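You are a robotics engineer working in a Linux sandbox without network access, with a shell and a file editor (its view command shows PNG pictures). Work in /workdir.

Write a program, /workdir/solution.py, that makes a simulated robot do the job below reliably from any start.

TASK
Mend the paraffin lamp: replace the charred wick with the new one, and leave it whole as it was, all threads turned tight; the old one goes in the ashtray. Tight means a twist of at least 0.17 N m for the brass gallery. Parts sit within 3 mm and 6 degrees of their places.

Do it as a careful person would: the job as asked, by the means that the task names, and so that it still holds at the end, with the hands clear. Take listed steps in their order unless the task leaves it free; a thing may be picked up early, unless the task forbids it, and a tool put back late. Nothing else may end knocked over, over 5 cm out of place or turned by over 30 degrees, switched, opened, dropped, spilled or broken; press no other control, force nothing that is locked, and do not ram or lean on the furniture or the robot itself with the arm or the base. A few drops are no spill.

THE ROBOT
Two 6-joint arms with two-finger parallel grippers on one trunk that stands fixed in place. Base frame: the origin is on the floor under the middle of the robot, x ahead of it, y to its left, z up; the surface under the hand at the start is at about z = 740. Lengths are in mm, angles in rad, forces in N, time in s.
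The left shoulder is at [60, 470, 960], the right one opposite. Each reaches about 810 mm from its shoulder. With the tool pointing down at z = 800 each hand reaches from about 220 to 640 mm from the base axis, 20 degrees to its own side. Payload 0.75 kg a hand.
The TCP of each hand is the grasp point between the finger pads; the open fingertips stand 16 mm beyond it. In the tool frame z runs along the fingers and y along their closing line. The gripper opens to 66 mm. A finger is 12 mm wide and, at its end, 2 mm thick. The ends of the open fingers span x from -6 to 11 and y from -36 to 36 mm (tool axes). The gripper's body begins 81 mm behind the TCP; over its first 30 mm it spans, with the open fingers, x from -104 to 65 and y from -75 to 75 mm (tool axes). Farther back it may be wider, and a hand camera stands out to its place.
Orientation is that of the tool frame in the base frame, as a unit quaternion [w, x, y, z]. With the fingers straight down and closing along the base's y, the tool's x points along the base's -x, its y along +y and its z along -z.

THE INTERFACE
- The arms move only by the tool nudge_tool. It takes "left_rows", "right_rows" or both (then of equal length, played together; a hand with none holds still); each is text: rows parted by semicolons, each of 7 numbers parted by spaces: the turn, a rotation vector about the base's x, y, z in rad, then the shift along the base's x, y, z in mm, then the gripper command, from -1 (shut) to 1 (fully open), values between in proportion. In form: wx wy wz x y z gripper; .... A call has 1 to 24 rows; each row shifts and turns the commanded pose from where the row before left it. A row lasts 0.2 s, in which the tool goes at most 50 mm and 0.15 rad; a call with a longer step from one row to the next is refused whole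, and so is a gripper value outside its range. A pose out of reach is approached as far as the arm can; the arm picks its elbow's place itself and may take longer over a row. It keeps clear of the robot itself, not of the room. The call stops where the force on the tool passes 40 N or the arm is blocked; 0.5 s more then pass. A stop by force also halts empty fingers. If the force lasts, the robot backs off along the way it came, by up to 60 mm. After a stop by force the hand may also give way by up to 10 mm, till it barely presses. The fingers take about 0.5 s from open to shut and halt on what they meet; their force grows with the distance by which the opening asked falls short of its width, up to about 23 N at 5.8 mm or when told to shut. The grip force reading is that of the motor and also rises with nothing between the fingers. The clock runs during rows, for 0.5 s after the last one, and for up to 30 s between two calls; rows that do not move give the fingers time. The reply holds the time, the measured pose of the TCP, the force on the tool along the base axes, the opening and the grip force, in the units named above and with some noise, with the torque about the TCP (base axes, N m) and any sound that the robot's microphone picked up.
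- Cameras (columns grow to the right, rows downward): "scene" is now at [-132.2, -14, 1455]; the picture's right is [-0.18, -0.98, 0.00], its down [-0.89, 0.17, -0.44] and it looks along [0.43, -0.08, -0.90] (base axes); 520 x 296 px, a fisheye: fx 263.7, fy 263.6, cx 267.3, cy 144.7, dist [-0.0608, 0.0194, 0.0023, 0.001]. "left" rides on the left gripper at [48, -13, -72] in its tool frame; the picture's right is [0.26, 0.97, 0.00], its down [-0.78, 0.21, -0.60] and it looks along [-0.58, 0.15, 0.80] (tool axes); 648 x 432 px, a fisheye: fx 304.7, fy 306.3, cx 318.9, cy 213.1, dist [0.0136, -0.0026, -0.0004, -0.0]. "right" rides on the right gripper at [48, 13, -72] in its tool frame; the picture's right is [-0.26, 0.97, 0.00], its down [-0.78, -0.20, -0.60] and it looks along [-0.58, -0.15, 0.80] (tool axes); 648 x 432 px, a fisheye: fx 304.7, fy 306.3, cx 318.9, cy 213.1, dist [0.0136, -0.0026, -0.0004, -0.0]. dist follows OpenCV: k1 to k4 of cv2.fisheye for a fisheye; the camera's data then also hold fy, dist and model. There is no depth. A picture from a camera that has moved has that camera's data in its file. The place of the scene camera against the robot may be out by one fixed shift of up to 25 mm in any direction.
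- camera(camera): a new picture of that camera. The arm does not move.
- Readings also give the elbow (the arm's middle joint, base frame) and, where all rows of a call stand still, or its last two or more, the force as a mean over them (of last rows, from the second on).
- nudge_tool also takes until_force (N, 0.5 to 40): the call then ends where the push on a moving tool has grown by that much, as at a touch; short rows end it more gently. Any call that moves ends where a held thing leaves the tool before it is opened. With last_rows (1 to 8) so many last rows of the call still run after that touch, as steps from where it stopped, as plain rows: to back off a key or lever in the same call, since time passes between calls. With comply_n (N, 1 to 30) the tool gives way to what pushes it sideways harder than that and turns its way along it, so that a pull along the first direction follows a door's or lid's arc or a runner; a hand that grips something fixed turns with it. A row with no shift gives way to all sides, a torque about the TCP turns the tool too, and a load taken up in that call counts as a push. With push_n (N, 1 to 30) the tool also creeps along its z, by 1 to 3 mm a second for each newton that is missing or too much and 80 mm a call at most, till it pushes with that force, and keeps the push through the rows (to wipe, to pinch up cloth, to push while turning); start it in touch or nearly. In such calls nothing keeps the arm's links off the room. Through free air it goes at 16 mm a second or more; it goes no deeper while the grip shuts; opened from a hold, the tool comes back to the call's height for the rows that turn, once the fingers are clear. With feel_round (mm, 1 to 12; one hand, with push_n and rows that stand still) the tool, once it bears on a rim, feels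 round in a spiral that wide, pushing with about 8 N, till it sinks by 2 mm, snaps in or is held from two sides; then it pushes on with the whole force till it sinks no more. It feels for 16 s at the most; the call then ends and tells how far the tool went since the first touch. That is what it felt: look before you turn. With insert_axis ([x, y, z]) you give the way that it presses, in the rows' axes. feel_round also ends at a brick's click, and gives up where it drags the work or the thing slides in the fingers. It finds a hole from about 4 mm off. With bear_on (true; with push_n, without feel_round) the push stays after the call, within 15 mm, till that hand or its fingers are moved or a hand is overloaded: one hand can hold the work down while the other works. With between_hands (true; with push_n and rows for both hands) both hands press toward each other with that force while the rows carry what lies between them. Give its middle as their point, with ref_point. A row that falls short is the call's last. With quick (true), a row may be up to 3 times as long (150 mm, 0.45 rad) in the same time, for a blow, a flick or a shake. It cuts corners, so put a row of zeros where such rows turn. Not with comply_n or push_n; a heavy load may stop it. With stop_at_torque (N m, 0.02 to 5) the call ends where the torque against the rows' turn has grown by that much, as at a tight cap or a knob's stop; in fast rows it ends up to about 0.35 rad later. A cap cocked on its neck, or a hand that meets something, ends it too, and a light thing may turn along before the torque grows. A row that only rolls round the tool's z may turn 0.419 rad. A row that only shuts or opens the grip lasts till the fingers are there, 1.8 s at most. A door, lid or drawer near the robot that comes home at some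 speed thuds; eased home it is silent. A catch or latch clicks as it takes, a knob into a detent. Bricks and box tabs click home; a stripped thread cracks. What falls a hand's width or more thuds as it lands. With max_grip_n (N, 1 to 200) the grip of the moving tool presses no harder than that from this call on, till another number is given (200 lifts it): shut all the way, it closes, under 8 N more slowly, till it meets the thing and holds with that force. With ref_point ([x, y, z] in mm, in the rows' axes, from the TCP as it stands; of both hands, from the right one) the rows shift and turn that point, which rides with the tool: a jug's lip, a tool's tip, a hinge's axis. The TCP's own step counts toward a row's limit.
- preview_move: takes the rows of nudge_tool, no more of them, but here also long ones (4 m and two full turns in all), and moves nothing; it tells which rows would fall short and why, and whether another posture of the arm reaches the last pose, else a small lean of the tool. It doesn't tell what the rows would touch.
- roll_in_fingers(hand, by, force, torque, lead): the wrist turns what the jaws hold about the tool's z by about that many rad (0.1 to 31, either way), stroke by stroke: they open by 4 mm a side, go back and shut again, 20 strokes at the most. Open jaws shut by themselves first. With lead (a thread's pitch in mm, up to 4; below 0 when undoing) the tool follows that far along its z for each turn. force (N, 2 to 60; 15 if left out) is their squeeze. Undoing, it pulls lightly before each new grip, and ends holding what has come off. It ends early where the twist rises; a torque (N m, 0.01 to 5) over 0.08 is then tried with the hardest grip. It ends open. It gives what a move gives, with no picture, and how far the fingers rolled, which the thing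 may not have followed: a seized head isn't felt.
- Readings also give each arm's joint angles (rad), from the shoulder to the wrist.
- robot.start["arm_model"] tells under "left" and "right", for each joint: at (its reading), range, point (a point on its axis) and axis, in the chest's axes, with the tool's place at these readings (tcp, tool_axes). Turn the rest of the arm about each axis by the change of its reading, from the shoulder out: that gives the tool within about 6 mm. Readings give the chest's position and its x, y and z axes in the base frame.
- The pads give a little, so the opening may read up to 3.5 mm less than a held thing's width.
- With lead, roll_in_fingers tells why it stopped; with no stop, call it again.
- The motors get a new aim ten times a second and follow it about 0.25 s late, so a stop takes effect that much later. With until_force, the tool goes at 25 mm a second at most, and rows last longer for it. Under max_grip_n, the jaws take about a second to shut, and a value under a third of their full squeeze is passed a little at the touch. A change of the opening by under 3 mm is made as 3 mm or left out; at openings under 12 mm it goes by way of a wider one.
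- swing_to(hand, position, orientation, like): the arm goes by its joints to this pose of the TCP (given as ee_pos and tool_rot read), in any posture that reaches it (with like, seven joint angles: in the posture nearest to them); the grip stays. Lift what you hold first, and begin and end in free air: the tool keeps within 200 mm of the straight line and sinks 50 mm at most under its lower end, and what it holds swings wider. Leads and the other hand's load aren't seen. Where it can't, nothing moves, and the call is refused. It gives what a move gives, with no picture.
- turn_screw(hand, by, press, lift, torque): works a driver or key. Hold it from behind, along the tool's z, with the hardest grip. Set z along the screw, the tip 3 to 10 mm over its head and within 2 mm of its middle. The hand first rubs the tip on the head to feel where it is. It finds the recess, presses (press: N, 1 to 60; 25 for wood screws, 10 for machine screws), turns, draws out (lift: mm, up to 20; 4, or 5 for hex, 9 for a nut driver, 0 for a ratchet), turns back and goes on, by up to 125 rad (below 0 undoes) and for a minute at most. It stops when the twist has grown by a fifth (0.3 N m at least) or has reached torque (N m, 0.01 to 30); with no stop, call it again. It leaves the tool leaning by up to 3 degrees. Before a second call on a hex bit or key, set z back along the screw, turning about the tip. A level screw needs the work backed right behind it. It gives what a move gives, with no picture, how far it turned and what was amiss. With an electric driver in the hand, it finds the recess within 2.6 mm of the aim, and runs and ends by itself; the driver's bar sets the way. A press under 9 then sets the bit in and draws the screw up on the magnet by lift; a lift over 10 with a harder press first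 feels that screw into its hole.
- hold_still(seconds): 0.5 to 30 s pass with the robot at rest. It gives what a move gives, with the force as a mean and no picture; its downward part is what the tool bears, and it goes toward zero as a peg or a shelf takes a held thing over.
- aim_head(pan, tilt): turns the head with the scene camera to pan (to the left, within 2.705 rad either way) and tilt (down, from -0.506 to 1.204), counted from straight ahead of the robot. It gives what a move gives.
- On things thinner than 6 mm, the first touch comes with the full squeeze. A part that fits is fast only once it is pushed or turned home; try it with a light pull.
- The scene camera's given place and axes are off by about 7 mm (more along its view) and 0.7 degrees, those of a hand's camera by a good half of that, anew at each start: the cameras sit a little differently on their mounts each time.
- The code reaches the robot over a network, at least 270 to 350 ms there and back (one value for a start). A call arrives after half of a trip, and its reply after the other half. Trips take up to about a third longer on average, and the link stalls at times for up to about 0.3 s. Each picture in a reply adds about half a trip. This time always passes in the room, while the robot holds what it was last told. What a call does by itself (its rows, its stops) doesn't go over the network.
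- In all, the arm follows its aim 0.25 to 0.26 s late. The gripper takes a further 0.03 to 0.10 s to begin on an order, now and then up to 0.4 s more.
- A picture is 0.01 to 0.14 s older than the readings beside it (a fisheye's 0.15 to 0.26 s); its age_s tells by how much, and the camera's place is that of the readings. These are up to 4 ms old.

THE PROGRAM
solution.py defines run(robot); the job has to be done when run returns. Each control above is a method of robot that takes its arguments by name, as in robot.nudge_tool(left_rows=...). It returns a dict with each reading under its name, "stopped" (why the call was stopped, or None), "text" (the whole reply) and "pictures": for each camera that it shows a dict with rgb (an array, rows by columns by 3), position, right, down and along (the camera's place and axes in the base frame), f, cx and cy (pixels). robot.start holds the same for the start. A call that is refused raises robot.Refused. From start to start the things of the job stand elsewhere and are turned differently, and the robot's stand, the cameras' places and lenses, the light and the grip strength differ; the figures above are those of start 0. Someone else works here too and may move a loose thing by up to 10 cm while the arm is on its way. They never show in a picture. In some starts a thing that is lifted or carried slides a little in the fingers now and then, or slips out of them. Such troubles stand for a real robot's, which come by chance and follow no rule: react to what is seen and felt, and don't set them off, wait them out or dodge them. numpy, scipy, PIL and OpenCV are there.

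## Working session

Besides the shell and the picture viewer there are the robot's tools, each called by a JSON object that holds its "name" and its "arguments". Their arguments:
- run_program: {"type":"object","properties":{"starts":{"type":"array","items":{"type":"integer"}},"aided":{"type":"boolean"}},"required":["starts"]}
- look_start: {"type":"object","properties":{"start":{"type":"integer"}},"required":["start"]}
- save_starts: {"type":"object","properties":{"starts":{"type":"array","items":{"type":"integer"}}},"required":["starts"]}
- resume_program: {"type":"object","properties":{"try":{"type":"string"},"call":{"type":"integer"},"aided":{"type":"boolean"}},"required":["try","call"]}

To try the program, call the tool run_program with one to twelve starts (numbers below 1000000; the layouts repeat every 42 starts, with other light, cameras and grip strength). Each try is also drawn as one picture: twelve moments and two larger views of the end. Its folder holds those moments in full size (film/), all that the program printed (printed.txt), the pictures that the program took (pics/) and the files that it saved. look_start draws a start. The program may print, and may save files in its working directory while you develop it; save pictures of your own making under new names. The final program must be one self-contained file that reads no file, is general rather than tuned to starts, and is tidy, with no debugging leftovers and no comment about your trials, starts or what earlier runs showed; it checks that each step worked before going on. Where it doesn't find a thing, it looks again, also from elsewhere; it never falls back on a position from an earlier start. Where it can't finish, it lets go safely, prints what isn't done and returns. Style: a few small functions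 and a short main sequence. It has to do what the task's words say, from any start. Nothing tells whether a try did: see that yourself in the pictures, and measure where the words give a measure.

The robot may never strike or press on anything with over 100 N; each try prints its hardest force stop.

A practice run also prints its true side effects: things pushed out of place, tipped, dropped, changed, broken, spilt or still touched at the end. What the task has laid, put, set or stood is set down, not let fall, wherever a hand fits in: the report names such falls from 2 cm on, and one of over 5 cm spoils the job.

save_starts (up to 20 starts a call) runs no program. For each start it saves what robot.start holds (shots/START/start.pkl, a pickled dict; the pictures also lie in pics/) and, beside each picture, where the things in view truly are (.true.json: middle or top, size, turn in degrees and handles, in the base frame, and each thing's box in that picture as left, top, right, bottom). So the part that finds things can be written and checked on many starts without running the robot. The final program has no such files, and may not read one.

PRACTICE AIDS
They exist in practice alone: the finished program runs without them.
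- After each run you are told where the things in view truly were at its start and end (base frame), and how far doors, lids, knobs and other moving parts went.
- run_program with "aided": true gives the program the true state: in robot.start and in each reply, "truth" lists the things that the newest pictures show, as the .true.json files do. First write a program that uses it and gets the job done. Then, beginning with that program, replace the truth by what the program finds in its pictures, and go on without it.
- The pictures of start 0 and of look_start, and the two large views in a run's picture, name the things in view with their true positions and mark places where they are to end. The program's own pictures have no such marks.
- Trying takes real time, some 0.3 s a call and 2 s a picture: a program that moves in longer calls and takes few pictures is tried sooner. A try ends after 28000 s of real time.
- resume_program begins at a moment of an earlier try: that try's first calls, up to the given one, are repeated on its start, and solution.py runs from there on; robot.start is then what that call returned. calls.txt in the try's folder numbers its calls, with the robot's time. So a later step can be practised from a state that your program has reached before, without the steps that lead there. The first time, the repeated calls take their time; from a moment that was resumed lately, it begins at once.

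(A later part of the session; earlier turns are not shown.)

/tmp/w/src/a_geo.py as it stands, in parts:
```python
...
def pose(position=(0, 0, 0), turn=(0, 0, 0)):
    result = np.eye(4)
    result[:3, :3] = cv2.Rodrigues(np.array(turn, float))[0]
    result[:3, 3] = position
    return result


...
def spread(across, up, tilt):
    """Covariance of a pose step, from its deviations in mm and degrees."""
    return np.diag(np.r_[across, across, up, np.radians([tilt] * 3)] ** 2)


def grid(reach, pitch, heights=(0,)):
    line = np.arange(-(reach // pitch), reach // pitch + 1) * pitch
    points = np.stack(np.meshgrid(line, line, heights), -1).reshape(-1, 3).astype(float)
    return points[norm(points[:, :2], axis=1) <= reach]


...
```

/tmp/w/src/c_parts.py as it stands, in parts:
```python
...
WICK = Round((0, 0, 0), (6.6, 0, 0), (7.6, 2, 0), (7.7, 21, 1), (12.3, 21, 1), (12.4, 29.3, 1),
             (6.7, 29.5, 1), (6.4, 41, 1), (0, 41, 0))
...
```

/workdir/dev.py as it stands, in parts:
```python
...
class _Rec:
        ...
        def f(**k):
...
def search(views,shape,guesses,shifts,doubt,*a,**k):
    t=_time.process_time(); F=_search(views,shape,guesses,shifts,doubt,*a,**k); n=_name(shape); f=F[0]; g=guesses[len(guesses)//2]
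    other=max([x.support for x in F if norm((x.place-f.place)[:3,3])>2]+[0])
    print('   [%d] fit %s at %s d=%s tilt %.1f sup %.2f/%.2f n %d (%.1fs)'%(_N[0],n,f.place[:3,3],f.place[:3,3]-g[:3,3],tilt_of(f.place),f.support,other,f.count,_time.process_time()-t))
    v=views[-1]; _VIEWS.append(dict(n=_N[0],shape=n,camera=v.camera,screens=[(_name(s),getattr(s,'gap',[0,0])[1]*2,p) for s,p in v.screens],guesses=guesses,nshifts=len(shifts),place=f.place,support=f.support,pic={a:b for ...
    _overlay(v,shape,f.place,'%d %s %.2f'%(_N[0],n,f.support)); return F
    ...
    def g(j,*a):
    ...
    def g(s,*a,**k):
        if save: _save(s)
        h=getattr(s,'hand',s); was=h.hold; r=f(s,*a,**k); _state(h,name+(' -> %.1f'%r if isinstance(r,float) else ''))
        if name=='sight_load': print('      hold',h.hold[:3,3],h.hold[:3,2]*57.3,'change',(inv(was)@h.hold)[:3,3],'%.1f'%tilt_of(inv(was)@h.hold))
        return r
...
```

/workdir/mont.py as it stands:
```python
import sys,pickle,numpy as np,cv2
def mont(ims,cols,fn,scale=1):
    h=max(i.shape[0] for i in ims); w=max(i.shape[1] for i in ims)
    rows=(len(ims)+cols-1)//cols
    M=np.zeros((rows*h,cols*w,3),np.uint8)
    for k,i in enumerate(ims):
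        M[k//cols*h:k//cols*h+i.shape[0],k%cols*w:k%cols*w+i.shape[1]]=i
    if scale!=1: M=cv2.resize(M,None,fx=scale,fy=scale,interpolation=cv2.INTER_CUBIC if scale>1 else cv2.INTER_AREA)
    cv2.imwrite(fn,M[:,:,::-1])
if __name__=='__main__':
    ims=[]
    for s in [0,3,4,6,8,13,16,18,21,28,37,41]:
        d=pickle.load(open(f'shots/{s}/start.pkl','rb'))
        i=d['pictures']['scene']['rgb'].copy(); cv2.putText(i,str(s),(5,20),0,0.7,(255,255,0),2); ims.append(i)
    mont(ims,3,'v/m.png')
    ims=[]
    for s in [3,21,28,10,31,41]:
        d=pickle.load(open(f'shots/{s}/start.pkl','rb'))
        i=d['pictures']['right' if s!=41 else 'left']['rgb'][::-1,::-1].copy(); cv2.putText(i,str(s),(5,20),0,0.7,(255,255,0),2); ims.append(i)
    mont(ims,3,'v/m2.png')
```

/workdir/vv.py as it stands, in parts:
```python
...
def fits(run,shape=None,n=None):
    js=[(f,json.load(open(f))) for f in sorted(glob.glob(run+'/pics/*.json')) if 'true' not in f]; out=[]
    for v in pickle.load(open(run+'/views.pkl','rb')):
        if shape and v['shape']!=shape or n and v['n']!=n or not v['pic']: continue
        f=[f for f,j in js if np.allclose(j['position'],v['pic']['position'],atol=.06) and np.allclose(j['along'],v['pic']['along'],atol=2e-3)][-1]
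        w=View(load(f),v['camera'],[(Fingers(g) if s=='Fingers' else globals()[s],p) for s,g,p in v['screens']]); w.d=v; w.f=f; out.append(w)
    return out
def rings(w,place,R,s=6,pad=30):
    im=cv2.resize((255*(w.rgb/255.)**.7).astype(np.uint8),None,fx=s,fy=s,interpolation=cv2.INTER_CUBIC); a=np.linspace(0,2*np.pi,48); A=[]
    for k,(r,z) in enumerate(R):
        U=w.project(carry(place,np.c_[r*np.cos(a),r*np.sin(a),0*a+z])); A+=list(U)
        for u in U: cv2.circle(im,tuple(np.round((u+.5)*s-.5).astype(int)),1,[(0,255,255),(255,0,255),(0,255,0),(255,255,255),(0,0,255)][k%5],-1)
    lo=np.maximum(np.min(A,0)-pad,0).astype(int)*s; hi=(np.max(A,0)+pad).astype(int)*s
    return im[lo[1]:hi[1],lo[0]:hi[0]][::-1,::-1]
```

```bash
cd /workdir && cat src/d_hand.py
```

```text
# ---------------------------------------------------------------- the hands

TABLE, BOARD = 740.0, 749.0                 # heights of the table and of the lamp board on it
ARM = 606.0                                 # from shoulder to wrist, stretched out
WRIST = np.array([0, 0, -200.0])            # in the tool frame
JOINTS = [0, 1, 3, 4, 5, 6]                 # the readings that belong to real joints
SLACK = np.array([5.2, 10, 8.3, 2.5, 2, 5.8]) / 1000    # how far each joint trails its command
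TIP = np.array([3.0, 0, 15.5])              # between the fingertips, in the tool frame
OPEN = 66.0                                 # the fingers' widest opening
FINGER = np.array([*product((-1, 9), [3], [16]), *product((-9, 11), [8], [3]),
                   *product((-14, 14), [14], [-10]), *product((-20, 17), [21], [-26]),
                   *product((-27, 0, 29), (7, 33), [-42])])
BODY = np.array([*product((40, 65), (-35, -12, 12, 35), (-64, -85, -110)),
                 *product(np.linspace(-104, 32, 8), np.linspace(-75, 75, 8), [-81]),
                 *product([45], (-40, -15, 15, 40), (-130, -160, -190))])
MOUNTS = {side: frame((48.2, -13 * s, -72.4), [(0.2555 * s, 0.9668, 0), (-0.7757, 0.2055 * s, -0.597),
                                              (-0.577, 0.152 * s, 0.802)])
          for side, s in (("left", 1), ("right", -1))}


def aim(tip, lean, bearing):
    """The tool pose with the fingertips at tip, pointing down and lean degrees along the bearing."""
    return pose(tip, (0, 0, bearing)) @ pose(turn=(0, np.pi - np.radians(lean), 0)) @ pose(-TIP)


def hull(opening):
    """Points on the outside of the gripper, in the tool frame."""
    finger = FINGER + (0, opening / 2, 0)
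    return np.r_[BODY, finger, finger * (1, -1, 1)]


def forearm(wrist):
    """How the forearm is turned when the wrist is at this point from the shoulder."""
    slope = np.arcsin(wrist[2] / norm(wrist)) - np.arccos(min(1, norm(wrist) / ARM))
    return Rotation.from_euler("ZY", (np.arctan2(wrist[1], wrist[0]), np.pi / 2 - slope))


class Hand:
    """An arm with its gripper and camera.  It calibrates itself from what it sees of the lamp.
    load is the part that it carries, and hold the pose of that in the tool frame."""

    def __init__(self, robot, side):
        self.robot, self.side = robot, side
        model, chest = robot.start["arm_model"][side], robot.start["chest position"]
        self.zero = np.array(model["at"])[JOINTS]
        self.points = np.array(model["point"])[JOINTS] + chest
        self.axes = np.array(model["axis"])[JOINTS]
        self.axes /= norm(self.axes, axis=1, keepdims=True)
        self.end = frame(np.add(model["tcp"], chest), model["tool_axes"])
        self.offsets, self.mount = np.zeros(6), MOUNTS[side]
        self.grip, self.load, self.hold, self.calibrated = OPEN, None, None, False
        self.read(robot.start)
        self.lose_track()

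    def lose_track(self):
        """The commanded pose is known only roughly from here on, till the hand is anchored."""
        self.command, self.adrift = self.chain(self.joints)[0], True

    def read(self, reply):
        self.reply = reply
        self.joints = np.array(reply[self.side + "_joint angles"])[JOINTS]
        self.opening = reply[self.side + "_grip_width"]
        return reply

    def chain(self, joints):
        """The tool's pose at these angles, and its derivative by them."""
        link, lines = np.eye(4), []
        for point, axis, angle in zip(self.points, self.axes, joints - self.zero):
            lines.append((carry(link, point), link[:3, :3] @ axis))
            link = link @ pose(point, axis * angle) @ pose(-point)
        tool = link @ self.end
        points, axes = np.swapaxes(lines, 0, 1)
        return tool, np.c_[np.cross(axes, tool[:3, 3] - points), axes].T

    @property
    def tool(self):
        return self.chain(self.joints + self.offsets)[0]

    def shift(self, by):
        """Move the arm's model, to make it agree with that of the other arm."""
        self.points, self.end = self.points + by, pose(by) @ self.end

    def foot(self, tool):
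        """Where this tool pose puts the load's underside, or else the fingertips."""
        return carry(tool, self.hold[:3, 3] if self.load else TIP)

    def lifted(self, tool, level):
        """The tool pose, raised till no point of the gripper or its load is below this level."""
        low = carry(tool, hull(self.opening))[:, 2].min()
        if self.load:
            low = min(low, self.load.shape.span(tool @ self.hold)[0])
        return raised(tool, max(0, level - low))

    def holds_on(self):
        return self.load is not None and self.opening > 8

    def solve(self, target, joints):
        """The readings, near the given ones, at which the tool is truly at the target."""
        for _ in range(30):
            tool, slope = self.chain(joints + self.offsets)
            step = np.linalg.solve(slope, step_between(tool, target))
            joints = joints + step / max(1, np.abs(step).max() / 0.3)
            if np.abs(step).max() < 1e-5:
                return joints
        raise Trouble(f"the {self.side} hand can't reach {target[:3, 3].round()}")

    def wrist(self, target):
        """Where the wrist is for this tool pose, from the shoulder."""
        return carry(target, WRIST) - self.points[1]

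    def posture(self, target):
        """The twist, bend and roll of the wrist for this tool pose."""
        return (forearm(self.wrist(target)).inv() * Rotation.from_matrix(target[:3, :3])).as_euler("ZYZ")

    def overreach(self, target):
        """How far the target lies beyond where the elbow stays bent and the upper arm raised."""
        wrist = self.wrist(target)
        bend = max(0.115, 0.2 - self.offsets[1] - np.arcsin(wrist[2] / norm(wrist)))
        return norm(wrist) - ARM * np.cos(bend)

    def reaches(self, target, rise, spare=0):
        """Whether the arm can work at the target, and rise from there, with this much to spare."""
        if not -430 < self.overreach(target) < -5 - spare or self.overreach(raised(target, rise)) > -spare:
            return False
        twist, bend, roll = self.posture(target)
        return abs(twist) < 2.8 and 0.25 < bend < 2.1 and abs(roll) < 2.85

    def drawn_in(self, target, spare=0):
        """The target, moved toward the shoulder as far as it takes to reach it with this to spare."""
        while self.overreach(target) > -spare:
            way = self.wrist(target) * (-1, -1, -0.01)
            target = pose(way / norm(way)) @ target
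        return target

    def bearing(self, point):
        return np.arctan2(*(np.array(point[:2]) - self.points[1, :2])[::-1])

    def outlook(self, point, back, height, lean=0.0, turn=0.0):
        """A pose within reach that looks at the point from at least back mm before it."""
        bearing = self.bearing(point) + turn
        for far in np.arange(back, 700, 20):
            target = aim(point + (-far * np.cos(bearing), -far * np.sin(bearing), height), lean, bearing)
            if self.reaches(target, 30):
                return target
        return self.drawn_in(target)

    def play(self, steps):
        """Send the steps as rows."""
        grip = 2 * self.grip / OPEN - 1
        rows = [" ".join(f"{v:.5f}" for v in (*step[3:], *step[:3], grip)) for step in steps]
        for step in steps:
            self.command = moved(self.command, step)
        for first in range(0, len(rows), 24):
            self.read(self.robot.nudge_tool(**{self.side + "_rows": ";".join(rows[first:first + 24])}))
            if why := self.reply["stopped"]:
                self.lose_track()
                raise (Trouble if "held thing" in why else Grave)(f"the {self.side} hand was {why}")
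            if self.fell_short():
                return self.lose_track()

    def fell_short(self):
        return "out of reach" in self.reply["text"]

    def anchor(self):
        """In free air: make the robot's commanded pose exactly the one that is kept here."""
        turn = Rotation.from_matrix(self.command[:3, :3]).as_quat()
        self.read(self.robot.swing_to(hand=self.side, position=self.command[:3, 3].tolist(),
                                      orientation=np.roll(turn, 1).tolist(),
                                      like=self.reply[self.side + "_joint angles"]))
        self.adrift = False

    def steer(self, commands):
        """Lead the commanded pose through these joint angles, from the present ones."""
        poses, steps = [self.chain(joints)[0] for joints in (self.joints, *commands)], []
        for step in map(step_between, poses, poses[1:]):
            count = int(max(norm(step[:3]) / 49, norm(step[3:]) / 0.148)) + 1
            steps += [step / count] * count
        self.play(steps)

    def glide(self, *targets, speed=140, spare=0):
        """Straight moves; each joint's slack is taken up for them and let go after them."""
        path = [self.joints]
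        for start, end in zip((self.tool, *targets), targets):
            step = step_between(start, end)
            count = int(max(norm(step[:3]) / (0.2 * speed), norm(step[3:]) / 0.08)) + 1
            for s in np.arange(1, count + 1) / count:
                stop = self.drawn_in(moved(start, step * s * s * (3 - 2 * s)), spare)
                path.append(self.solve(stop, path[-1]))
        path = np.array(path)
        driven = np.ptp(path, axis=0) > (0.001, 0.001, 0.001, 0.002, 0.002, 0.003)
        leads = np.sign(np.diff(path, axis=0)) * SLACK
        commands = self.joints + driven * (path[1:] + leads - self.joints)
        self.steer([*commands, commands[-1], commands[-1], commands[-1] - driven * leads[-1]])

    def rise(self, level, speed=60):
        self.glide(self.lifted(self.tool, level), speed=speed)

    def fly(self, target, level, tries=3):
        """Go up to the level, across and down to the target; the wrist's joints take the direct way."""
        start, end = (np.r_[self.wrist(tool), self.posture(tool)] for tool in (self.tool, target))
        stops = []
        for stop in np.linspace(start, end, 2 + int(np.abs(end - start)[3:].sum() / 1.5)):
            turn = forearm(stop[:3]) * Rotation.from_euler("ZYZ", stop[3:])
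            stops.append(self.lifted(pose(self.points[1] + stop[:3], turn.as_rotvec()) @ pose(-WRIST), level))
        self.glide(*stops, target, spare=12)
        if self.fell_short():
            if not tries:
                raise Trouble(f"the {self.side} hand finds no way to {target[:3, 3].round()}")
            self.fly(target, level, tries - 1)

    def miss(self, target):
        """How far off the target the hand is; a hundredth of a rad counts as a millimetre."""
        return max(norm(self.foot(self.tool) - self.foot(target)), 100 * norm(step_between(self.tool, target)[3:]))

    def settle(self, target, within):
        for _ in range(4):
            if self.miss(target) > within:
                self.glide(target, speed=40)

    def lower(self, target, beyond=0.0, fine=False):
        """Sink to the target in short steps, while the wrist keeps the load on its line, and feel
        on by beyond mm.  It ends at a touch; gives the height over the target."""
        goal, pushed, lowest, stalled, forces = self.foot(target), np.zeros(6), np.inf, 0.0, []
        for _ in range(80):
            tool, slope = self.chain(self.joints + self.offsets)
            at = self.foot(tool)
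            off, height, lowest = (goal - at)[:2], at[2] - goal[2], min(lowest, at[2])
            if len(forces) > 2 and (stalled > 5.2 or forces[-1] > np.median(forces[1:]) + 4.5):
                self.play([(0, 0, 1.5, 0, 0, 0)])
                break
            if height < 0.8 - beyond:
                break
            drop = np.clip(0.6 * height, 1.8, 9 if not fine else 6 if norm(off) < 1.4 else 1.8)
            step = np.linalg.solve(slope, (0, 0, -drop, 0, 0, 0))
            wrist = (slope[:3] + np.cross(slope[3:].T, at - tool[:3, 3]).T)[:2, 3:5]
            if height > 2.5:
                turns = np.linalg.solve(wrist, np.clip(off, -2, 2))
                step[3:5] += 0.6 * turns * (abs(turns[0]) * norm(wrist[:, 0]) > 1.0, True)
            way = np.where(np.abs(step) > 0.0006, np.sign(step), pushed)
            self.steer([self.joints + step + 0.5 * SLACK * (way - pushed)])
            sunk, pushed = lowest - self.foot(self.tool)[2], way
            stalled = stalled + min(drop - sunk, 3) if len(forces) > 1 and sunk < 0.3 * drop else 0.0
            forces.append(self.reply[self.side + "_ft_force"][2])
            _trace(self, self.foot(self.tool) - goal, stalled)
        self.steer([self.joints - (0.8, 0.8, 0.8, 0, 0, 0) * SLACK * pushed])
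        return height

    def feel_in(self, height):
        """Bear lightly on the load; if it stays over this height, feel round till it slips in."""
        rows = {self.side + "_rows": ";".join(["0 0 0 0 0 0 -1"] * 4)}
        for feeling in ({}, {"feel_round": 4}):
            if self.foot(self.tool)[2] > height:
                self.read(self.robot.nudge_tool(**rows, push_n=4, insert_axis=[0, 0, -1], **feeling))
                self.lose_track()

    def roll(self, to, pace=0.4, lead=0.0):
        """Roll the wrist to this angle, following a thread of this lead; rising angles unscrew."""
        angle = self.joints[5] - to
        count = int(abs(angle) / pace) + 1
        self.play([np.r_[0, 0, -lead / (2 * np.pi), self.command[:3, 2]] * angle / count] * count)

    def twist(self):
        """The wrist's torque in the sense of screwing on, its own friction included."""
        return -self.command[:3, 2] @ self.reply[self.side + "_torque"]

        self.grip = opening
        self.play([np.zeros(6)] * 3)

    def picture(self):
        return self.robot.camera(camera=self.side)["pictures"][self.side]

    def view(self, picture, tool):
        return View(picture, tool @ self.mount, [(Fingers(self.opening), tool)])

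    def look(self):
        return self.view(self.picture(), self.tool)


def rest(hand):
    """Take the hand up and out of the way."""
    aside = (340, 430 * np.sign(hand.points[1, 1]), 1020)
    hand.fly(aim(aside, 0, hand.bearing(aside)), 990)


def find_lamp(robot):
    for pan, tilt in ((0.1, 0.87), (0.4, 0.8), (-0.2, 0.8)):
        robot.aim_head(pan=pan, tilt=tilt)
        view = View(robot.camera(camera="scene")["pictures"]["scene"])
        fit = search([view], LAMP, [pose((450, 100, BOARD))], grid(300, 4), spread(20, 10, 1), tries=8)[0]
        if fit.support > 0.45:
            return pose((*fit.place[:2, 3], BOARD))
    raise Trouble("the lamp isn't to be seen")


def weight_of(doubt):
    return np.linalg.cholesky(inv(doubt)).T


def sight_fingers(hand, pictures):
    """The tool's pose as the camera sees it, from the open fingers, and the weight of that."""
    views = [View(picture, MOUNTS[hand.side]) for picture in pictures]
    fit = search(views, Fingers(hand.opening), [pose()], grid(13, 1, np.arange(-13, 14, 1.5)),
                 spread(4, 4, 0.3), blur=2)[0]
    if fit.support < 0.5:
        raise Trouble(f"the {hand.side} camera doesn't show its fingers")
    doubt = inv(fit.information / len(views) + 1e-3 * np.eye(6)) + spread(0.2, 0.3, 0.1)
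    return inv(MOUNTS[hand.side]) @ fit.place, weight_of(doubt)


def sight_landmark(view, shape, near):
    """The shape's pose as a camera of doubtful pose sees it, and the weight of that; or None."""
    middle = np.array([0, 0, 0.7 * shape.height])
    guesses = [near @ pose(middle, np.radians([a, b, 0])) @ pose(-middle)
               for a, b in product((-4.5, 0, 4.5), repeat=2)]
    fit = search([view], shape, guesses, grid(65, 5, (-12, 0, 12)), spread(20, 20, 4), 4, 6)[0]
    lever = fit.place[:3, 3] - view.camera[:3, 3]
    play = np.r_[np.c_[np.eye(3), np.cross(np.eye(3), lever).T], np.eye(6)[3:5]]
    doubt = inv(fit.information[:5, :5] + 1e-6 * np.eye(5)) + play @ spread(0.7, 0.7, 0.15) @ play.T
    return (inv(view.camera) @ fit.place, weight_of(doubt)) if fit.support > 0.48 else None


def misfit(values, hand, fingers, sightings):
    """How badly these joint offsets, camera shift and lamp position explain the sightings."""
    offsets, shift, lamp = values[:6], values[6:12], values[12:]
    mount, first = moved(MOUNTS[hand.side], shift), sightings[0][0]
    drift = hand.chain(first + offsets)[0] - hand.chain(first)[0]
    errors = [offsets / np.radians([3, 1.5, 1.5, 4, 4, 2]), drift[:3, 3] / 6,
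              shift[3:] / np.radians(0.3), [(lamp[2] - BOARD) / 2],
              fingers[1] @ step_between(pose(), mount @ fingers[0])]
    for joints, seen, weight in sightings:
        place = hand.chain(joints + offsets)[0] @ mount @ seen
        errors.append(weight @ np.r_[place[:3, 3] - lamp, -place[1, 2], place[0, 2]])
    return np.concatenate(errors)


def calibrate(hand, shape, lamp):
    """Work out the hand's joint offsets and camera mount from several looks at the lamp, which has
    this shape and stands at about this place; gives its true place."""
    shots = []
    for back, height, lean, turn in ((130, 240, 0, 0.6), (130, 240, 0, 0), (130, 235, 5, -0.7),
                                     (180, 170, 15, 0)):
        hand.glide(hand.outlook(lamp[:3, 3], back, height, lean, turn * np.sign(hand.points[1, 1])))
        shots.append((hand.picture(), hand.joints, hand.tool))
    fingers = sight_fingers(hand, [shot[0] for shot in shots])
    hand.mount = inv(fingers[0])
    sightings = [(joints, *seen) for picture, joints, tool in shots
                 if (seen := sight_landmark(hand.view(picture, tool), shape, lamp))]
    if len(sightings) < 3:
        raise Trouble(f"the {hand.side} hand doesn't see the lamp well enough")
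    start = np.r_[hand.offsets, step_between(MOUNTS[hand.side], hand.mount), lamp[:3, 3]]
    best = least_squares(misfit, start, x_scale="jac", loss="soft_l1", f_scale=2,
                         args=(hand, fingers, sightings))
    _cal(hand, best, len(sightings))
    if best.cost > 25:
        raise Trouble(f"the {hand.side} hand's sightings of the lamp don't agree")
    hand.offsets, hand.mount, hand.calibrated = best.x[:6], moved(MOUNTS[hand.side], best.x[6:12]), True
    return pose(best.x[12:])
```

```bash
cd /workdir && cat src/a_geo.py; cat dev.py; cat vv.py; cat final.sh mk.sh
```

```text
"""Mend a paraffin lamp: take it apart, exchange the wick and build it up again.

All parts are round, so each is found by fitting the outline of its profile to the edges in a
hand camera's picture.  The fixed font and the fingers serve to calibrate arms and cameras.
Lengths are in mm; poses are 4 x 4 matrices; a part's origin is the middle of its underside.
"""
from contextlib import suppress
from itertools import product

import cv2
import numpy as np
from numpy.linalg import inv, norm
from scipy.optimize import least_squares
from scipy.spatial import ConvexHull
from scipy.spatial.transform import Rotation


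class Trouble(Exception):
    """A step that could not be done."""


class OutOfReach(Trouble):
    """A place that the working hand can't get at."""


class Grave(Trouble):
    """A move that ended against something, or a thing that is nowhere to be found."""


# ---------------------------------------------------------------- poses

def pose(position=(0, 0, 0), turn=(0, 0, 0)):
    result = np.eye(4)
    result[:3, :3] = cv2.Rodrigues(np.array(turn, float))[0]
    result[:3, 3] = position
    return result


def frame(position, axes):
    """The pose with these three (nearly square) axes."""
    u, _, vt = np.linalg.svd(np.transpose(axes))
    result = pose(position)
    result[:3, :3] = u @ vt
    return result


def moved(start, step):
    """start, shifted by step[:3] and turned in place by step[3:], in base axes."""
    result = pose(turn=step[3:]) @ start
    result[:3, 3] = start[:3, 3] + step[:3]
    return result


def step_between(start, end):
    turn = Rotation.from_matrix(end[:3, :3] @ start[:3, :3].T).as_rotvec()
    return np.r_[end[:3, 3] - start[:3, 3], turn]


def raised(start, height):
    return pose((0, 0, height)) @ start


def upright(place):
    return pose(place[:3, 3])


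def apart(one, other):
    """The distance between two poses, seen from above."""
    return norm((one - other)[:2, 3])


def carry(by, points):
    return np.asarray(points) @ by[:3, :3].T + by[:3, 3]


def tilt_of(place):
    return np.degrees(np.arccos(np.clip(place[2, 2], -1, 1)))


def spread(across, up, tilt):
    """Covariance of a pose step, from its deviations in mm and degrees."""
    return np.diag(np.r_[across, across, up, np.radians([tilt] * 3)] ** 2)


def grid(reach, pitch, heights=(0,)):
    line = np.arange(-(reach // pitch), reach // pitch + 1) * pitch
    points = np.stack(np.meshgrid(line, line, heights), -1).reshape(-1, 3).astype(float)
    return points[norm(points[:, :2], axis=1) <= reach]


# ---------------------------------------------------------------- shapes

class Round:
    """A body of revolution.  Its profile lists (radius, height, edge) up the outside and down the
    inside; edge is 1 where a rim shows, and -1 where glass lies outward of that rim."""

    def __init__(self, *profile, glass=False):
        self.profile, self.glass = np.array(profile, float), glass
        self.radius, self.height = self.profile[:, :2].max(0)
        filled = np.zeros((int(self.height * 4) + 17, int(self.radius * 4) + 9), np.uint8)
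        cv2.fillPoly(filled, [np.round((self.profile[:, :2] + (0, 2)) * 4).astype(np.int32)], 1)
        self.filled = cv2.erode(filled, np.ones((4, 4)), borderType=cv2.BORDER_REPLICATE) > 0

    def hides(self, points, eye):
        """Which of the points the body hides from the eye."""
        length = norm(eye - points, axis=1, keepdims=True)
        way = (eye - points) / length
        size = np.hypot(self.radius, self.height / 2)
        nearest = (((0, 0, self.height / 2) - points) * way).sum(1, keepdims=True)
        along = np.clip(nearest + np.arange(-size, size, 0.7), 1.0, length)
        x, y, z = np.moveaxis(points[:, None] + way[:, None] * along[..., None], -1, 0)
        row = np.clip(z * 4 + 8.5, 0, self.filled.shape[0] - 1).astype(int)
        column = np.clip(np.hypot(x, y) * 4 + 0.5, 0, self.filled.shape[1] - 1).astype(int)
        return self.filled[row, column].any(1)

    def outline(self, eye, pitch):
        """Points and directions of the rims and contours that the eye sees."""
        corners = self.profile[:, :2]
        sides = np.roll(corners, -1, 0) - corners
        lengths = norm(sides, axis=1)
        sides = sides / lengths[:, None]
        away, bearing = np.hypot(eye[0], eye[1]) + 1e-6, np.arctan2(eye[1], eye[0])
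        rows = []
        for i, (r, z, edge) in enumerate(self.profile):
            angles = np.linspace(0, 2 * np.pi, int(2 * np.pi * r / pitch), endpoint=False)
            before, after = (dz * (away * np.cos(angles) - r) > dr * (eye[2] - z)
                             for dr, dz in (sides[i - 1], sides[i]))
            seen = (before != after) | (edge != 0) & (before | after)
            senses = np.where(before == after, edge, np.where(after, 1, -1))
            rows += [(r, z, a, 0, 0, sense) for a, sense in zip(angles[seen], senses[seen])]
            dr, dz = sides[i]
            if abs(dz) > 1e-3 and r + abs(dr) > 0 and abs(r + dr * (eye[2] - z) / dz) < away:
                angle = np.arccos((r + dr * (eye[2] - z) / dz) / away)
                count = int(lengths[i] / pitch + 0.6)
                rows += [(r + dr * s, z + dz * s, k * angle, k * dr, k * dz, 0) for k in (-1, 1)
                         for s in (np.arange(count) + 0.5) * lengths[i] / max(count, 1)]
        r, z, angle, dr, dz, rim = np.reshape(rows, (-1, 6)).T
        c, s = np.cos(angle + bearing), np.sin(angle + bearing)
        points, ways = np.c_[r * c, r * s, z], np.c_[dr * c - rim * s, dr * s + rim * c, dz]
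        seen = ~self.hides(points, eye)
        return points[seen], ways[seen]

    def pillars(self, place):
        """Upright cylinders that cover the body at this place: their tops' middles, and radii."""
        radii, heights = self.profile[:, :2].T
        rise = np.outer(radii, (0, 0, norm(place[:2, 2])))
        return place[:3, 3] + np.outer(heights, place[:3, 2]) + rise, radii

    def span(self, place):
        """How low and how high the body reaches at this place."""
        tops, radii = self.pillars(place)
        return (tops[:, 2] - 2 * radii * norm(place[:2, 2])).min(), tops[:, 2].max()

    def laid(self, point, tilt, bearing):
        """Its pose when it rests at the point, tipped by tilt degrees toward the bearing."""
        place = pose(turn=np.radians(tilt) * np.array([-np.sin(bearing), np.cos(bearing), 0]))
        return pose(point - np.r_[place[:2, 2] * self.height / 2, self.span(place)[0]]) @ place

    def top(self, first, height):
        """The profile from its first-th corner on, lifted by height, to be set on another."""
        return self.profile[first:] + (0, height, 0)


def cylinder(radius, height):
    return Round((0, 0, 0), (radius, 0, 0), (radius, height, 0), (0, height, 0))


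class Fingers:
    """The two fingers at some opening, in the tool frame."""
    glass, height = False, 0
    EDGES = np.array([[(-26.2, 6.9, -52), (-1.4, 0, 15.5)], [(-1.4, 0, 15.5), (8.5, 0.1, 15.5)],
                      [(8.2, 2, 15.5), (17.9, 23.3, -33)]])
    BLADE = ConvexHull(np.r_[EDGES.reshape(-1, 3), [(22, 6, -42), (-26, 30, -52), (22, 28, -42)]])
    ROOT = ConvexHull([(x, y, z) for y in (6, 33) for x, z in
                       ((-27, -52), (19, -36), (29, -49), (29, -58), (22, -90), (-22, -90))])

    def __init__(self, opening):
        self.gap = np.array([0, opening / 2, 0])

    def hides(self, points, eye):
        hidden = np.zeros(len(points), bool)
        for mirror in ((1, 1, 1), (1, -1, 1)):
            for planes in (self.BLADE.equations, self.ROOT.equations):
                a, b = ((p * mirror - self.gap) @ planes[:, :3].T + planes[:, 3] - 1.2
                        for p in (points, eye))
                cross = a / np.where(a == b, 1e-9, a - b)
                enter = np.where(b < a, cross, 0).max(1).clip(0)
                hidden |= enter < np.where(b >= a, cross, 1).min(1).clip(None, 1)
        return hidden

    def outline(self, eye, pitch):
        points, ways = [], []
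        for mirror in ((1, 1, 1), (1, -1, 1)):
            for (a, b), count in zip((self.EDGES + self.gap) * mirror, (24, 5, 24)):
                points += [a + (b - a) * s for s in np.linspace(0.1, 0.9, count)]
                ways += [(b - a) / norm(b - a)] * count
        return np.array(points), np.array(ways)




# ======== development harness ========
import pickle as _pk, time as _time, traceback as _tb, sys as _sys, base64 as _b64
np.set_printoptions(precision=1,suppress=True,linewidth=200)
_LOG=[]; _N=[0]; _SHOTS=[]; _VIEWS=[]; _STATES={}; _TRUTH={}
_RES=_pk.loads(_b64.b64decode(_RESUME)) if '_RESUME' in globals() else None
if _RES: _RES.update(globals().get('_PATCH',{})); _N[0]=_RES['n']
_SKIP=('left_','right_','chest','head','t:','taken','stops so far','left joints allow','right joints allow')
class _Rec:
    def __init__(s,r): s._r=r; s.start=r.start; s.Refused=r.Refused; _LOG.append(('start',{},r.start))
    def __getattr__(s,name):
        def f(**k):
            r=getattr(s._r,name)(**k); _N[0]+=1; _LOG.append((name,k,{**r,'n':_N[0],'pictures':{c:{a:b for a,b in p.items() if a!='rgb'} for c,p in r.get('pictures',{}).items()}}))
            t=r.get('truth')
            if t:
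                for x in (t['things'] if isinstance(t,dict) else t):
                    key=(x.get('centre'),x.get('yaw'),x.get('tilt'))
                    if 'centre' in x and x['name'] not in ('lamp board','lamp leaflet') and _TRUTH.get(x['name'])!=key:
                        _TRUTH[x['name']]=key; print('      [%d] truth %s %s yaw %s tilt %s foot %s'%(_N[0],x['name'],*key,x['foot_top_z'][0]))
            extra=[l for l in r['text'].split('\n') if not l.startswith(_SKIP)]
            if r.get('stopped') or extra: print('   [%d] !! %s stopped=%s %s'%(_N[0],name,r.get('stopped'),extra))
            return r
        return f
def _now(): return [r['t'] for _,_,r in _LOG if 't' in r][-1]
def _name(shape):
    for k,v in globals().items():
        if v is shape: return k
    return type(shape).__name__
def _overlay(view,shape,place,tag,s=2):
    im=cv2.resize(view.rgb.astype(np.uint8),None,fx=s,fy=s,interpolation=cv2.INTER_CUBIC)
    P,_=view.outline(shape,place,3.5); v=view.shows(P); U=view.project(P)
    for u,k in zip(U,v): cv2.circle(im,tuple(np.clip(np.round((u+.5)*s-.5),-999,9999).astype(int)),1,(0,255,255) if k else (255,0,255),-1)
    if len(U):
        a=np.clip(U.min(0)-25,0,view.size-30).astype(int)*s; b=np.clip(U.max(0)+25,30,view.size).astype(int)*s; im=im[a[1]:b[1],a[0]:b[0]]
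    if view.size[0]>600: im=im[::-1,::-1]
    k=400/max(im.shape[:2]); im=cv2.resize(im,None,fx=k,fy=k,interpolation=cv2.INTER_AREA if k<1 else cv2.INTER_CUBIC)
    cv2.putText(im,tag,(2,12),0,.45,(0,0,0),3); cv2.putText(im,tag,(2,12),0,.45,(255,255,255),1); _SHOTS.append((tag,cv2.imencode('.jpg',im[:,:,::-1])[1]))
_search=search
def search(views,shape,guesses,shifts,doubt,*a,**k):
    t=_time.process_time(); F=_search(views,shape,guesses,shifts,doubt,*a,**k); n=_name(shape); f=F[0]; g=guesses[len(guesses)//2]
    other=max([x.support for x in F if norm((x.place-f.place)[:3,3])>2]+[0])
    print('   [%d] fit %s at %s d=%s tilt %.1f sup %.2f/%.2f n %d (%.1fs)'%(_N[0],n,f.place[:3,3],f.place[:3,3]-g[:3,3],tilt_of(f.place),f.support,other,f.count,_time.process_time()-t))
    v=views[-1]; _VIEWS.append(dict(n=_N[0],shape=n,camera=v.camera,screens=[(_name(s),getattr(s,'gap',[0,0])[1]*2,p) for s,p in v.screens],guesses=guesses,nshifts=len(shifts),place=f.place,support=f.support,pic={a:b for a,b in getattr(v,'picture',{}).items() if a!='rgb'}))
    _overlay(v,shape,f.place,'%d %s %.2f'%(_N[0],n,f.support)); return F
_find_blue=find_blue
def find_blue(view,near,reach):
    p=_find_blue(view,near,reach); print('   [%d] blue'%_N[0],p)
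    _overlay(view,Round((0,0,0),(50,0,1),(50,18,1),(0,18,0)),pose(near if p is None else p),'%d blue'%_N[0]); return p
def _state(h,tag=''):
    T=h.tool; r=h.reply
    print('   [%d] %s foot %s z %s j6 %.3f w %.1f F %s T %s'%(_N[0],tag,h.foot(T),T[:3,2]*57.3,h.joints[5],h.opening,r[h.side+'_ft_force'],r[h.side+'_torque']))
def _cal(h,b,n): print('cal',h.side,'off',np.degrees(h.offsets),'mount',b.x[6:12]*[1,1,1,57.3,57.3,57.3],'lamp',b.x[12:],'n',n,'cost %.1f'%b.cost)
_view=Hand.view
def _v(h,p,t):
    v=_view(h,p,t); v.picture=p; return v
Hand.view=_v
def _twists(t,w): print('   twists turned %.1f'%t,' '.join('%.2f'%x for x in w))
def _mishap(j): print('   [%d] MISHAP t=%.0f'%(_N[0],_now())); j.robot.camera(camera='scene'); j.hand.picture()
def _trace(h,e,b): print('      [%d] lower'%_N[0],e,round(b,1),h.reply[h.side+'_ft_force'])
def _parts(j): return [j.old_wick,j.new_wick,*j.covers]
def _save(j):
    h=j.hand; P=_parts(j)
    _STATES[_N[0]]=dict(n=_N[0],step=_STEP[0],hands=[{k:getattr(h,k) for k in ('side','calibrated','offsets','mount','grip','hold','command','adrift','zero','points','axes','end')} for h in (j.hand,j.other)],
        job={k:v for k,v in vars(j).items() if isinstance(v,(np.ndarray,int,float))},stack=[P.index(p) for p in j.stack],held=P.index(h.load) if h.load in P else None,parts=[(p.place,p.leans) for p in P])
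    _STATES[_N[0]]=_pk.loads(_pk.dumps(_STATES[_N[0]]))
def _load(j,s):
    P=_parts(j); [(vars(h).update(d),h.read(j.robot.start)) for h,d in zip((j.hand,j.other),s['hands'])]; vars(j).update(s['job']); j.stack=[P[i] for i in s['stack']]; j.hand.load=None if s['held'] is None else P[s['held']]
    for p,(a,b) in zip(P,s['parts']): p.place=a
    if 'screwed' not in s['job']: j.screwed=j.gallery in j.stack
_STEP=[0]; _DEPTH=[0]
def _step(name):
    f=getattr(Job,name)
    def g(j,*a):
        if _DEPTH[0]: return f(j,*a)
        _STEP[0]+=1
        if _RES and _STEP[0]<_RES['step']: return
        if _RES and _STEP[0]==_RES['step']:
            _load(j,_RES)
            if '_instead' in globals(): _DEPTH[0]=1; _instead(j); _DEPTH[0]=0
        print('== [%d] t=%.0f step %d %s %s'%(_N[0],_now(),_STEP[0],name,a[1].name if a else '')); _save(j); _DEPTH[0]=1
        try: f(j,*a)
        finally: _DEPTH[0]=0
    setattr(Job,name,g)
for _n in ('get_ready','attempt'): _step(_n)
def _after(cls,name,save=False):
    f=getattr(cls,name)
    def g(s,*a,**k):
        if save: _save(s)
        h=getattr(s,'hand',s); was=h.hold; r=f(s,*a,**k); _state(h,name+(' -> %.1f'%r if isinstance(r,float) else ''))
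        if name=='sight_load': print('      hold',h.hold[:3,3],h.hold[:3,2]*57.3,'change',(inv(was)@h.hold)[:3,3],'%.1f'%tilt_of(inv(was)@h.hold))
        return r
    g.__name__=name; setattr(cls,name,g)
for _n in ('lower','feel_in'): _after(Hand,_n)
for _n in ('shut_on','travel','sight_load','comes_off'): _after(Job,_n)
for _n in ('screw_on','put_on','park','throw_away','recover','straddle'): _after(Job,_n,True)
_run=run
def run(robot):
    t0=_time.time(); r=_Rec(robot); out=_sys.stdout; _sys.stdout=open('trace.txt','w')
    if _RES: r.start={**robot.start,**r.hold_still(seconds=.5),'arm_model':robot.start['arm_model']}
    try: _run(r)
    except SystemExit: print('EXIT')
    except Exception: _tb.print_exc(file=_sys.stdout); print('CRASH')
    finally:
        print('real time %.0f cpu %.0f sim %.0f'%(_time.time()-t0,_time.process_time(),_now()))
        _LOG[0]=('start',{},{k:v for k,v in robot.start.items() if k!='pictures'})
        for o,n in ((_LOG,'log'),(_VIEWS,'views'),(_SHOTS,'shots'),(_STATES,'states')): _pk.dump(o,open(n+'.pkl','wb'))
        _sys.stdout.close(); _sys.stdout=out; print(''.join([l for l in open('trace.txt') if l.startswith(('the ','there ','CRASH','EXIT','real','Stopped'))][-8:]))
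import json,cv2,time,numpy as np,glob,pickle,sys
for f in ('a_geo','b_see','c_parts','d_hand','e_job'): exec(open(f'src/{f}.py').read())
np.set_printoptions(precision=1,suppress=True,linewidth=200)
from mont import mont
def load(f):
    p=json.load(open(f)); p['rgb']=cv2.imread(f[:-5]+'.png')[:,:,::-1].copy(); return p
def fits(run,shape=None,n=None):
    js=[(f,json.load(open(f))) for f in sorted(glob.glob(run+'/pics/*.json')) if 'true' not in f]; out=[]
    for v in pickle.load(open(run+'/views.pkl','rb')):
        if shape and v['shape']!=shape or n and v['n']!=n or not v['pic']: continue
        f=[f for f,j in js if np.allclose(j['position'],v['pic']['position'],atol=.06) and np.allclose(j['along'],v['pic']['along'],atol=2e-3)][-1]
        w=View(load(f),v['camera'],[(Fingers(g) if s=='Fingers' else globals()[s],p) for s,g,p in v['screens']]); w.d=v; w.f=f; out.append(w)
    return out
def rings(w,place,R,s=6,pad=30):
    im=cv2.resize((255*(w.rgb/255.)**.7).astype(np.uint8),None,fx=s,fy=s,interpolation=cv2.INTER_CUBIC); a=np.linspace(0,2*np.pi,48); A=[]
    for k,(r,z) in enumerate(R):
        U=w.project(carry(place,np.c_[r*np.cos(a),r*np.sin(a),0*a+z])); A+=list(U)
        for u in U: cv2.circle(im,tuple(np.round((u+.5)*s-.5).astype(int)),1,[(0,255,255),(255,0,255),(0,255,0),(255,255,255),(0,0,255)][k%5],-1)
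    lo=np.maximum(np.min(A,0)-pad,0).astype(int)*s; hi=(np.max(A,0)+pad).astype(int)*s
    return im[lo[1]:hi[1],lo[0]:hi[0]][::-1,::-1]
#!/bin/bash
cat src/a_geo.py src/b_see.py src/c_parts.py src/d_hand.py src/e_job.py | grep -vE '^\s*_(trace|cal|twists|mishap)\(' > solution.py
python -c "import solution" && wc solution.py && grep -nE '\b_[a-z]+\(' solution.py
#!/bin/bash
# mk.sh [RUN CALL [extra.py]] : development build
cat src/a_geo.py src/b_see.py src/c_parts.py src/d_hand.py src/e_job.py > solution.py
if [ -n "$1" ]; then python - $1 $2 >> solution.py <<'P'
import sys,pickle,base64
s=pickle.load(open(sys.argv[1]+'/states.pkl','rb'))[int(sys.argv[2])]
print('\n_RESUME=%r'%base64.b64encode(pickle.dumps(s)))
P
fi
[ -n "$3" ] && cat $3 >> solution.py
cat dev.py >> solution.py; python -c "import solution"
```

```bash
cd /workdir && grep -nE "fit WICK|truth new|truth spare|truth .*wick" runs/036_start28/trace.txt | sed -n 1,40p | cut -c1-170; cat t30.py
```

```text
8:      [12] truth wick [516.0, 3.0, 769.0] yaw -143.0 tilt 0 foot 749.0
58:      [47] truth charred wick [420.0, 30.0, 840.0] yaw -90.0 tilt 0 foot 820.0
164:      [121] truth charred wick [419.0, 29.0, 840.0] yaw -90.0 tilt 0 foot 820.0
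167:      [122] truth charred wick [420.0, 29.0, 840.0] yaw -92.0 tilt 0 foot 820.0
197:   [140] fit WICK at [ 319.6 -204.2  749.2] d=[ -56.5 -128.6    2.6] tilt 0.1 sup 0.38/0.37 n 47 (0.4s)
198:   [140] fit WICK at [ 319.4 -249.9  755.8] d=[ -76.6 -174.3    2.3] tilt 76.0 sup 0.54/0.53 n 40 (4.4s)
200:   [142] fit WICK at [ 326.1 -242.3  755.2] d=[-12.9 -12.3  -0.7] tilt 76.5 sup 0.38/0.37 n 85 (0.6s)
202:   [144] fit WICK at [517.8  -0.9 748.8] d=[141.5 -29.1   2.3] tilt 0.1 sup 0.36/0.29 n 62 (0.4s)
203:   [144] fit WICK at [545.9 -15.9 755.4] d=[149.7 -44.1   2. ] tilt 76.4 sup 0.53/0.49 n 52 (4.2s)
205:   [146] fit WICK at [539.6 -17.2 755.7] d=[ -8.8 -10.9   0.1] tilt 77.2 sup 0.45/0.44 n 90 (0.6s)
218:      [159] truth charred wick [420.0, 29.0, 841.0] yaw -92.0 tilt 0 foot 820.0
220:      [160] truth charred wick [421.0, 28.0, 870.0] yaw -92.0 tilt 0 foot 850.0
221:      [161] truth charred wick [323.0, -207.0, 812.0] yaw -91.0 tilt 2 foot 791.0
222:      [162] truth charred wick [329.0, -211.0, 819.0] yaw -90.0 tilt 3 foot 798.0
223:      [163] truth charred wick [319.0, -210.0, 810.0] yaw -91.0 tilt 3 foot 788.0
224:      [164] truth charred wick [326.0, -213.0, 822.0] yaw -91.0 tilt 3 foot 800.0
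225:      [165] truth charred wick [322.0, -207.0, 809.0] yaw -91.0 tilt 2 foot 788.0
227:   [166] fit WICK at [ 316.7 -208.1  789.7] d=[ 0.8 -4.2 -1.3] tilt 2.5 sup 0.67/0.00 n 232 (0.2s)
231:      [167] truth charred wick [324.0, -218.0, 822.0] yaw -91.0 tilt 2 foot 801.0
232:      [168] truth charred wick [323.0, -210.0, 809.0] yaw -91.0 tilt 0 foot 788.0
233:      [169] truth charred wick [323.0, -216.0, 818.0] yaw -91.0 tilt 2 foot 797.0
234:      [170] truth charred wick [323.0, -213.0, 812.0] yaw -91.0 tilt 1 foot 791.0
236:      [171] truth charred wick [324.0, -216.0, 811.0] yaw -91.0 tilt 2 foot 790.0
238:      [172] truth charred wick [324.0, -213.0, 798.0] yaw -91.0 tilt 1 foot 778.0
240:      [173] truth charred wick [324.0, -213.0, 791.0] yaw -91.0 tilt 1 foot 770.0
242:      [174] truth charred wick [323.0, -213.0, 780.0] yaw -91.0 tilt 1 foot 759.0
244:      [175] truth charred wick [324.0, -215.0, 778.0] yaw -91.0 tilt 1 foot 757.0
246:      [176] truth charred wick [324.0, -216.0, 777.0] yaw -91.0 tilt 2 foot 756.0
248:      [177] truth charred wick [325.0, -214.0, 774.0] yaw -91.0 tilt 1 foot 753.0
250:      [178] truth charred wick [324.0, -214.0, 774.0] yaw -91.0 tilt 1 foot 753.0
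252:      [179] truth charred wick [325.0, -215.0, 774.0] yaw -91.0 tilt 1 foot 753.0
254:      [180] truth charred wick [325.0, -216.0, 774.0] yaw -91.0 tilt 1 foot 753.0
256:      [181] truth charred wick [325.0, -217.0, 774.0] yaw -91.0 tilt 2 foot 753.0
260:      [185] truth charred wick [326.0, -217.0, 773.0] yaw -91.0 tilt 0 foot 753.0
261:   [187] fit WICK at [ 320.  -219.   753.4] d=[-0.3 -0.1 -0.7] tilt 1.1 sup 0.64/0.00 n 224 (0.1s)
262:   [187] fit WICK at [ 319.9 -219.1  753.6] d=[-0.3 -0.1 -0.4] tilt 1.7 sup 0.67/0.00 n 222 (0.2s)
276:      [202] truth wick [517.0, 3.0, 769.0] yaw -143.0 tilt 0 foot 749.0
282:      [206] truth wick [572.0, -13.0, 752.0] yaw 43.0 tilt 74 foot 734.0
from t19 import *
np.set_printoptions(precision=2,linewidth=200)
run='runs/027_start49'
S=pickle.load(open(run+'/states.pkl','rb')); L=pickle.load(open(run+'/log.pkl','rb'))
def job(run,n):
    S=pickle.load(open(run+'/states.pkl','rb')); L=pickle.load(open(run+'/log.pkl','rb')); s=S[n]
    j=layout(0); P=[j.old_wick,j.new_wick,*j.covers]
    r=[r for _,_,r in L[1:] if r['n']<=n and 'left_joint angles' in r][-1]
    for h,d in zip((j.hand,j.other),s['hands']): vars(h).update(d); h.read(r)
    vars(j).update(s['job']); j.stack=[P[i] for i in s['stack']]; j.hand.load=None if s['held'] is None else P[s['held']]
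    for p,(a,b) in zip(P,s['parts']): p.place=a
    return j
if __name__=='__main__':
    for n in sorted(S):
        j=job(run,n); h=j.hand; print(n,'cmd-read',step_between(h.chain(h.joints)[0],h.command)*[1,1,1,57,57,57])
    j=job(run,224); h=j.hand
    def play(steps):
        C=h.command
        for s in steps:
            C=moved(C,s); print(s*[1,1,1,57,57,57],'%.1f'%norm(s[:3]),C[:3,3],'%.1f'%norm(h.wrist(C)))
    h.play=play
    T=j.hover(j.new_wick,j.grasp(j.new_wick)[0]); print(T,h.posture(T),h.overreach(T)); h.fly(T,j.level())
```

```bash
cd /workdir && cat > t60.py <<'E'
from vv import *
run='runs/036_start28'
ims=[]
for n in (144,146):
    w=fits(run,'WICK',n)[0]
    pts=np.array([516,3,749.])+grid(45,1.5)
    for z in ((0,),(-3,0,3)):
        P=np.array([516,3,749.])+grid(45,1.5,z)
        t=time.time(); F=search([w],WICK,[pose(P.mean(0))],P-P.mean(0),spread(3,2,1),2,8); f=F[0]
        print(n,z,f.place[:3,3],'%.2f'%f.support,f.count,f.sure,'%.1f s'%(time.time()-t), ['%.2f'%g.support for g in F])
    ims.append(rings(w,f.place,[(7.7,2),(12.3,21),(12.3,29.3),(6.4,41)],s=5,pad=45))
H=max(i.shape[0] for i in ims); ims=[cv2.resize(i,None,fx=600/i.shape[0],fy=600/i.shape[0]) for i in ims]
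cv2.imwrite('v/a.png',np.hstack([i[:600] for i in ims])[:,:,::-1])
E
python t60.py
```

```text
144 (0,) [511.8   1.8 748.5] 0.57 74 True 0.2 s ['0.57', '0.42', '0.38', '0.34', '0.32', '0.31', '0.31', '0.28']
144 (-3, 0, 3) [514.8   0.5 745.6] 0.61 73 True 0.1 s ['0.61', '0.54', '0.45', '0.37', '0.32', '0.31', '0.31', '0.28']
146 (0,) [510.8   2.8 748.9] 0.67 85 True 0.2 s ['0.67', '0.39', '0.35', '0.27', '0.25', '0.24', '0.23', '0.18']
146 (-3, 0, 3) [512.5   1.2 745.7] 0.68 85 True 0.1 s ['0.68', '0.67', '0.37', '0.37', '0.35', '0.30', '0.26', '0.22']
```

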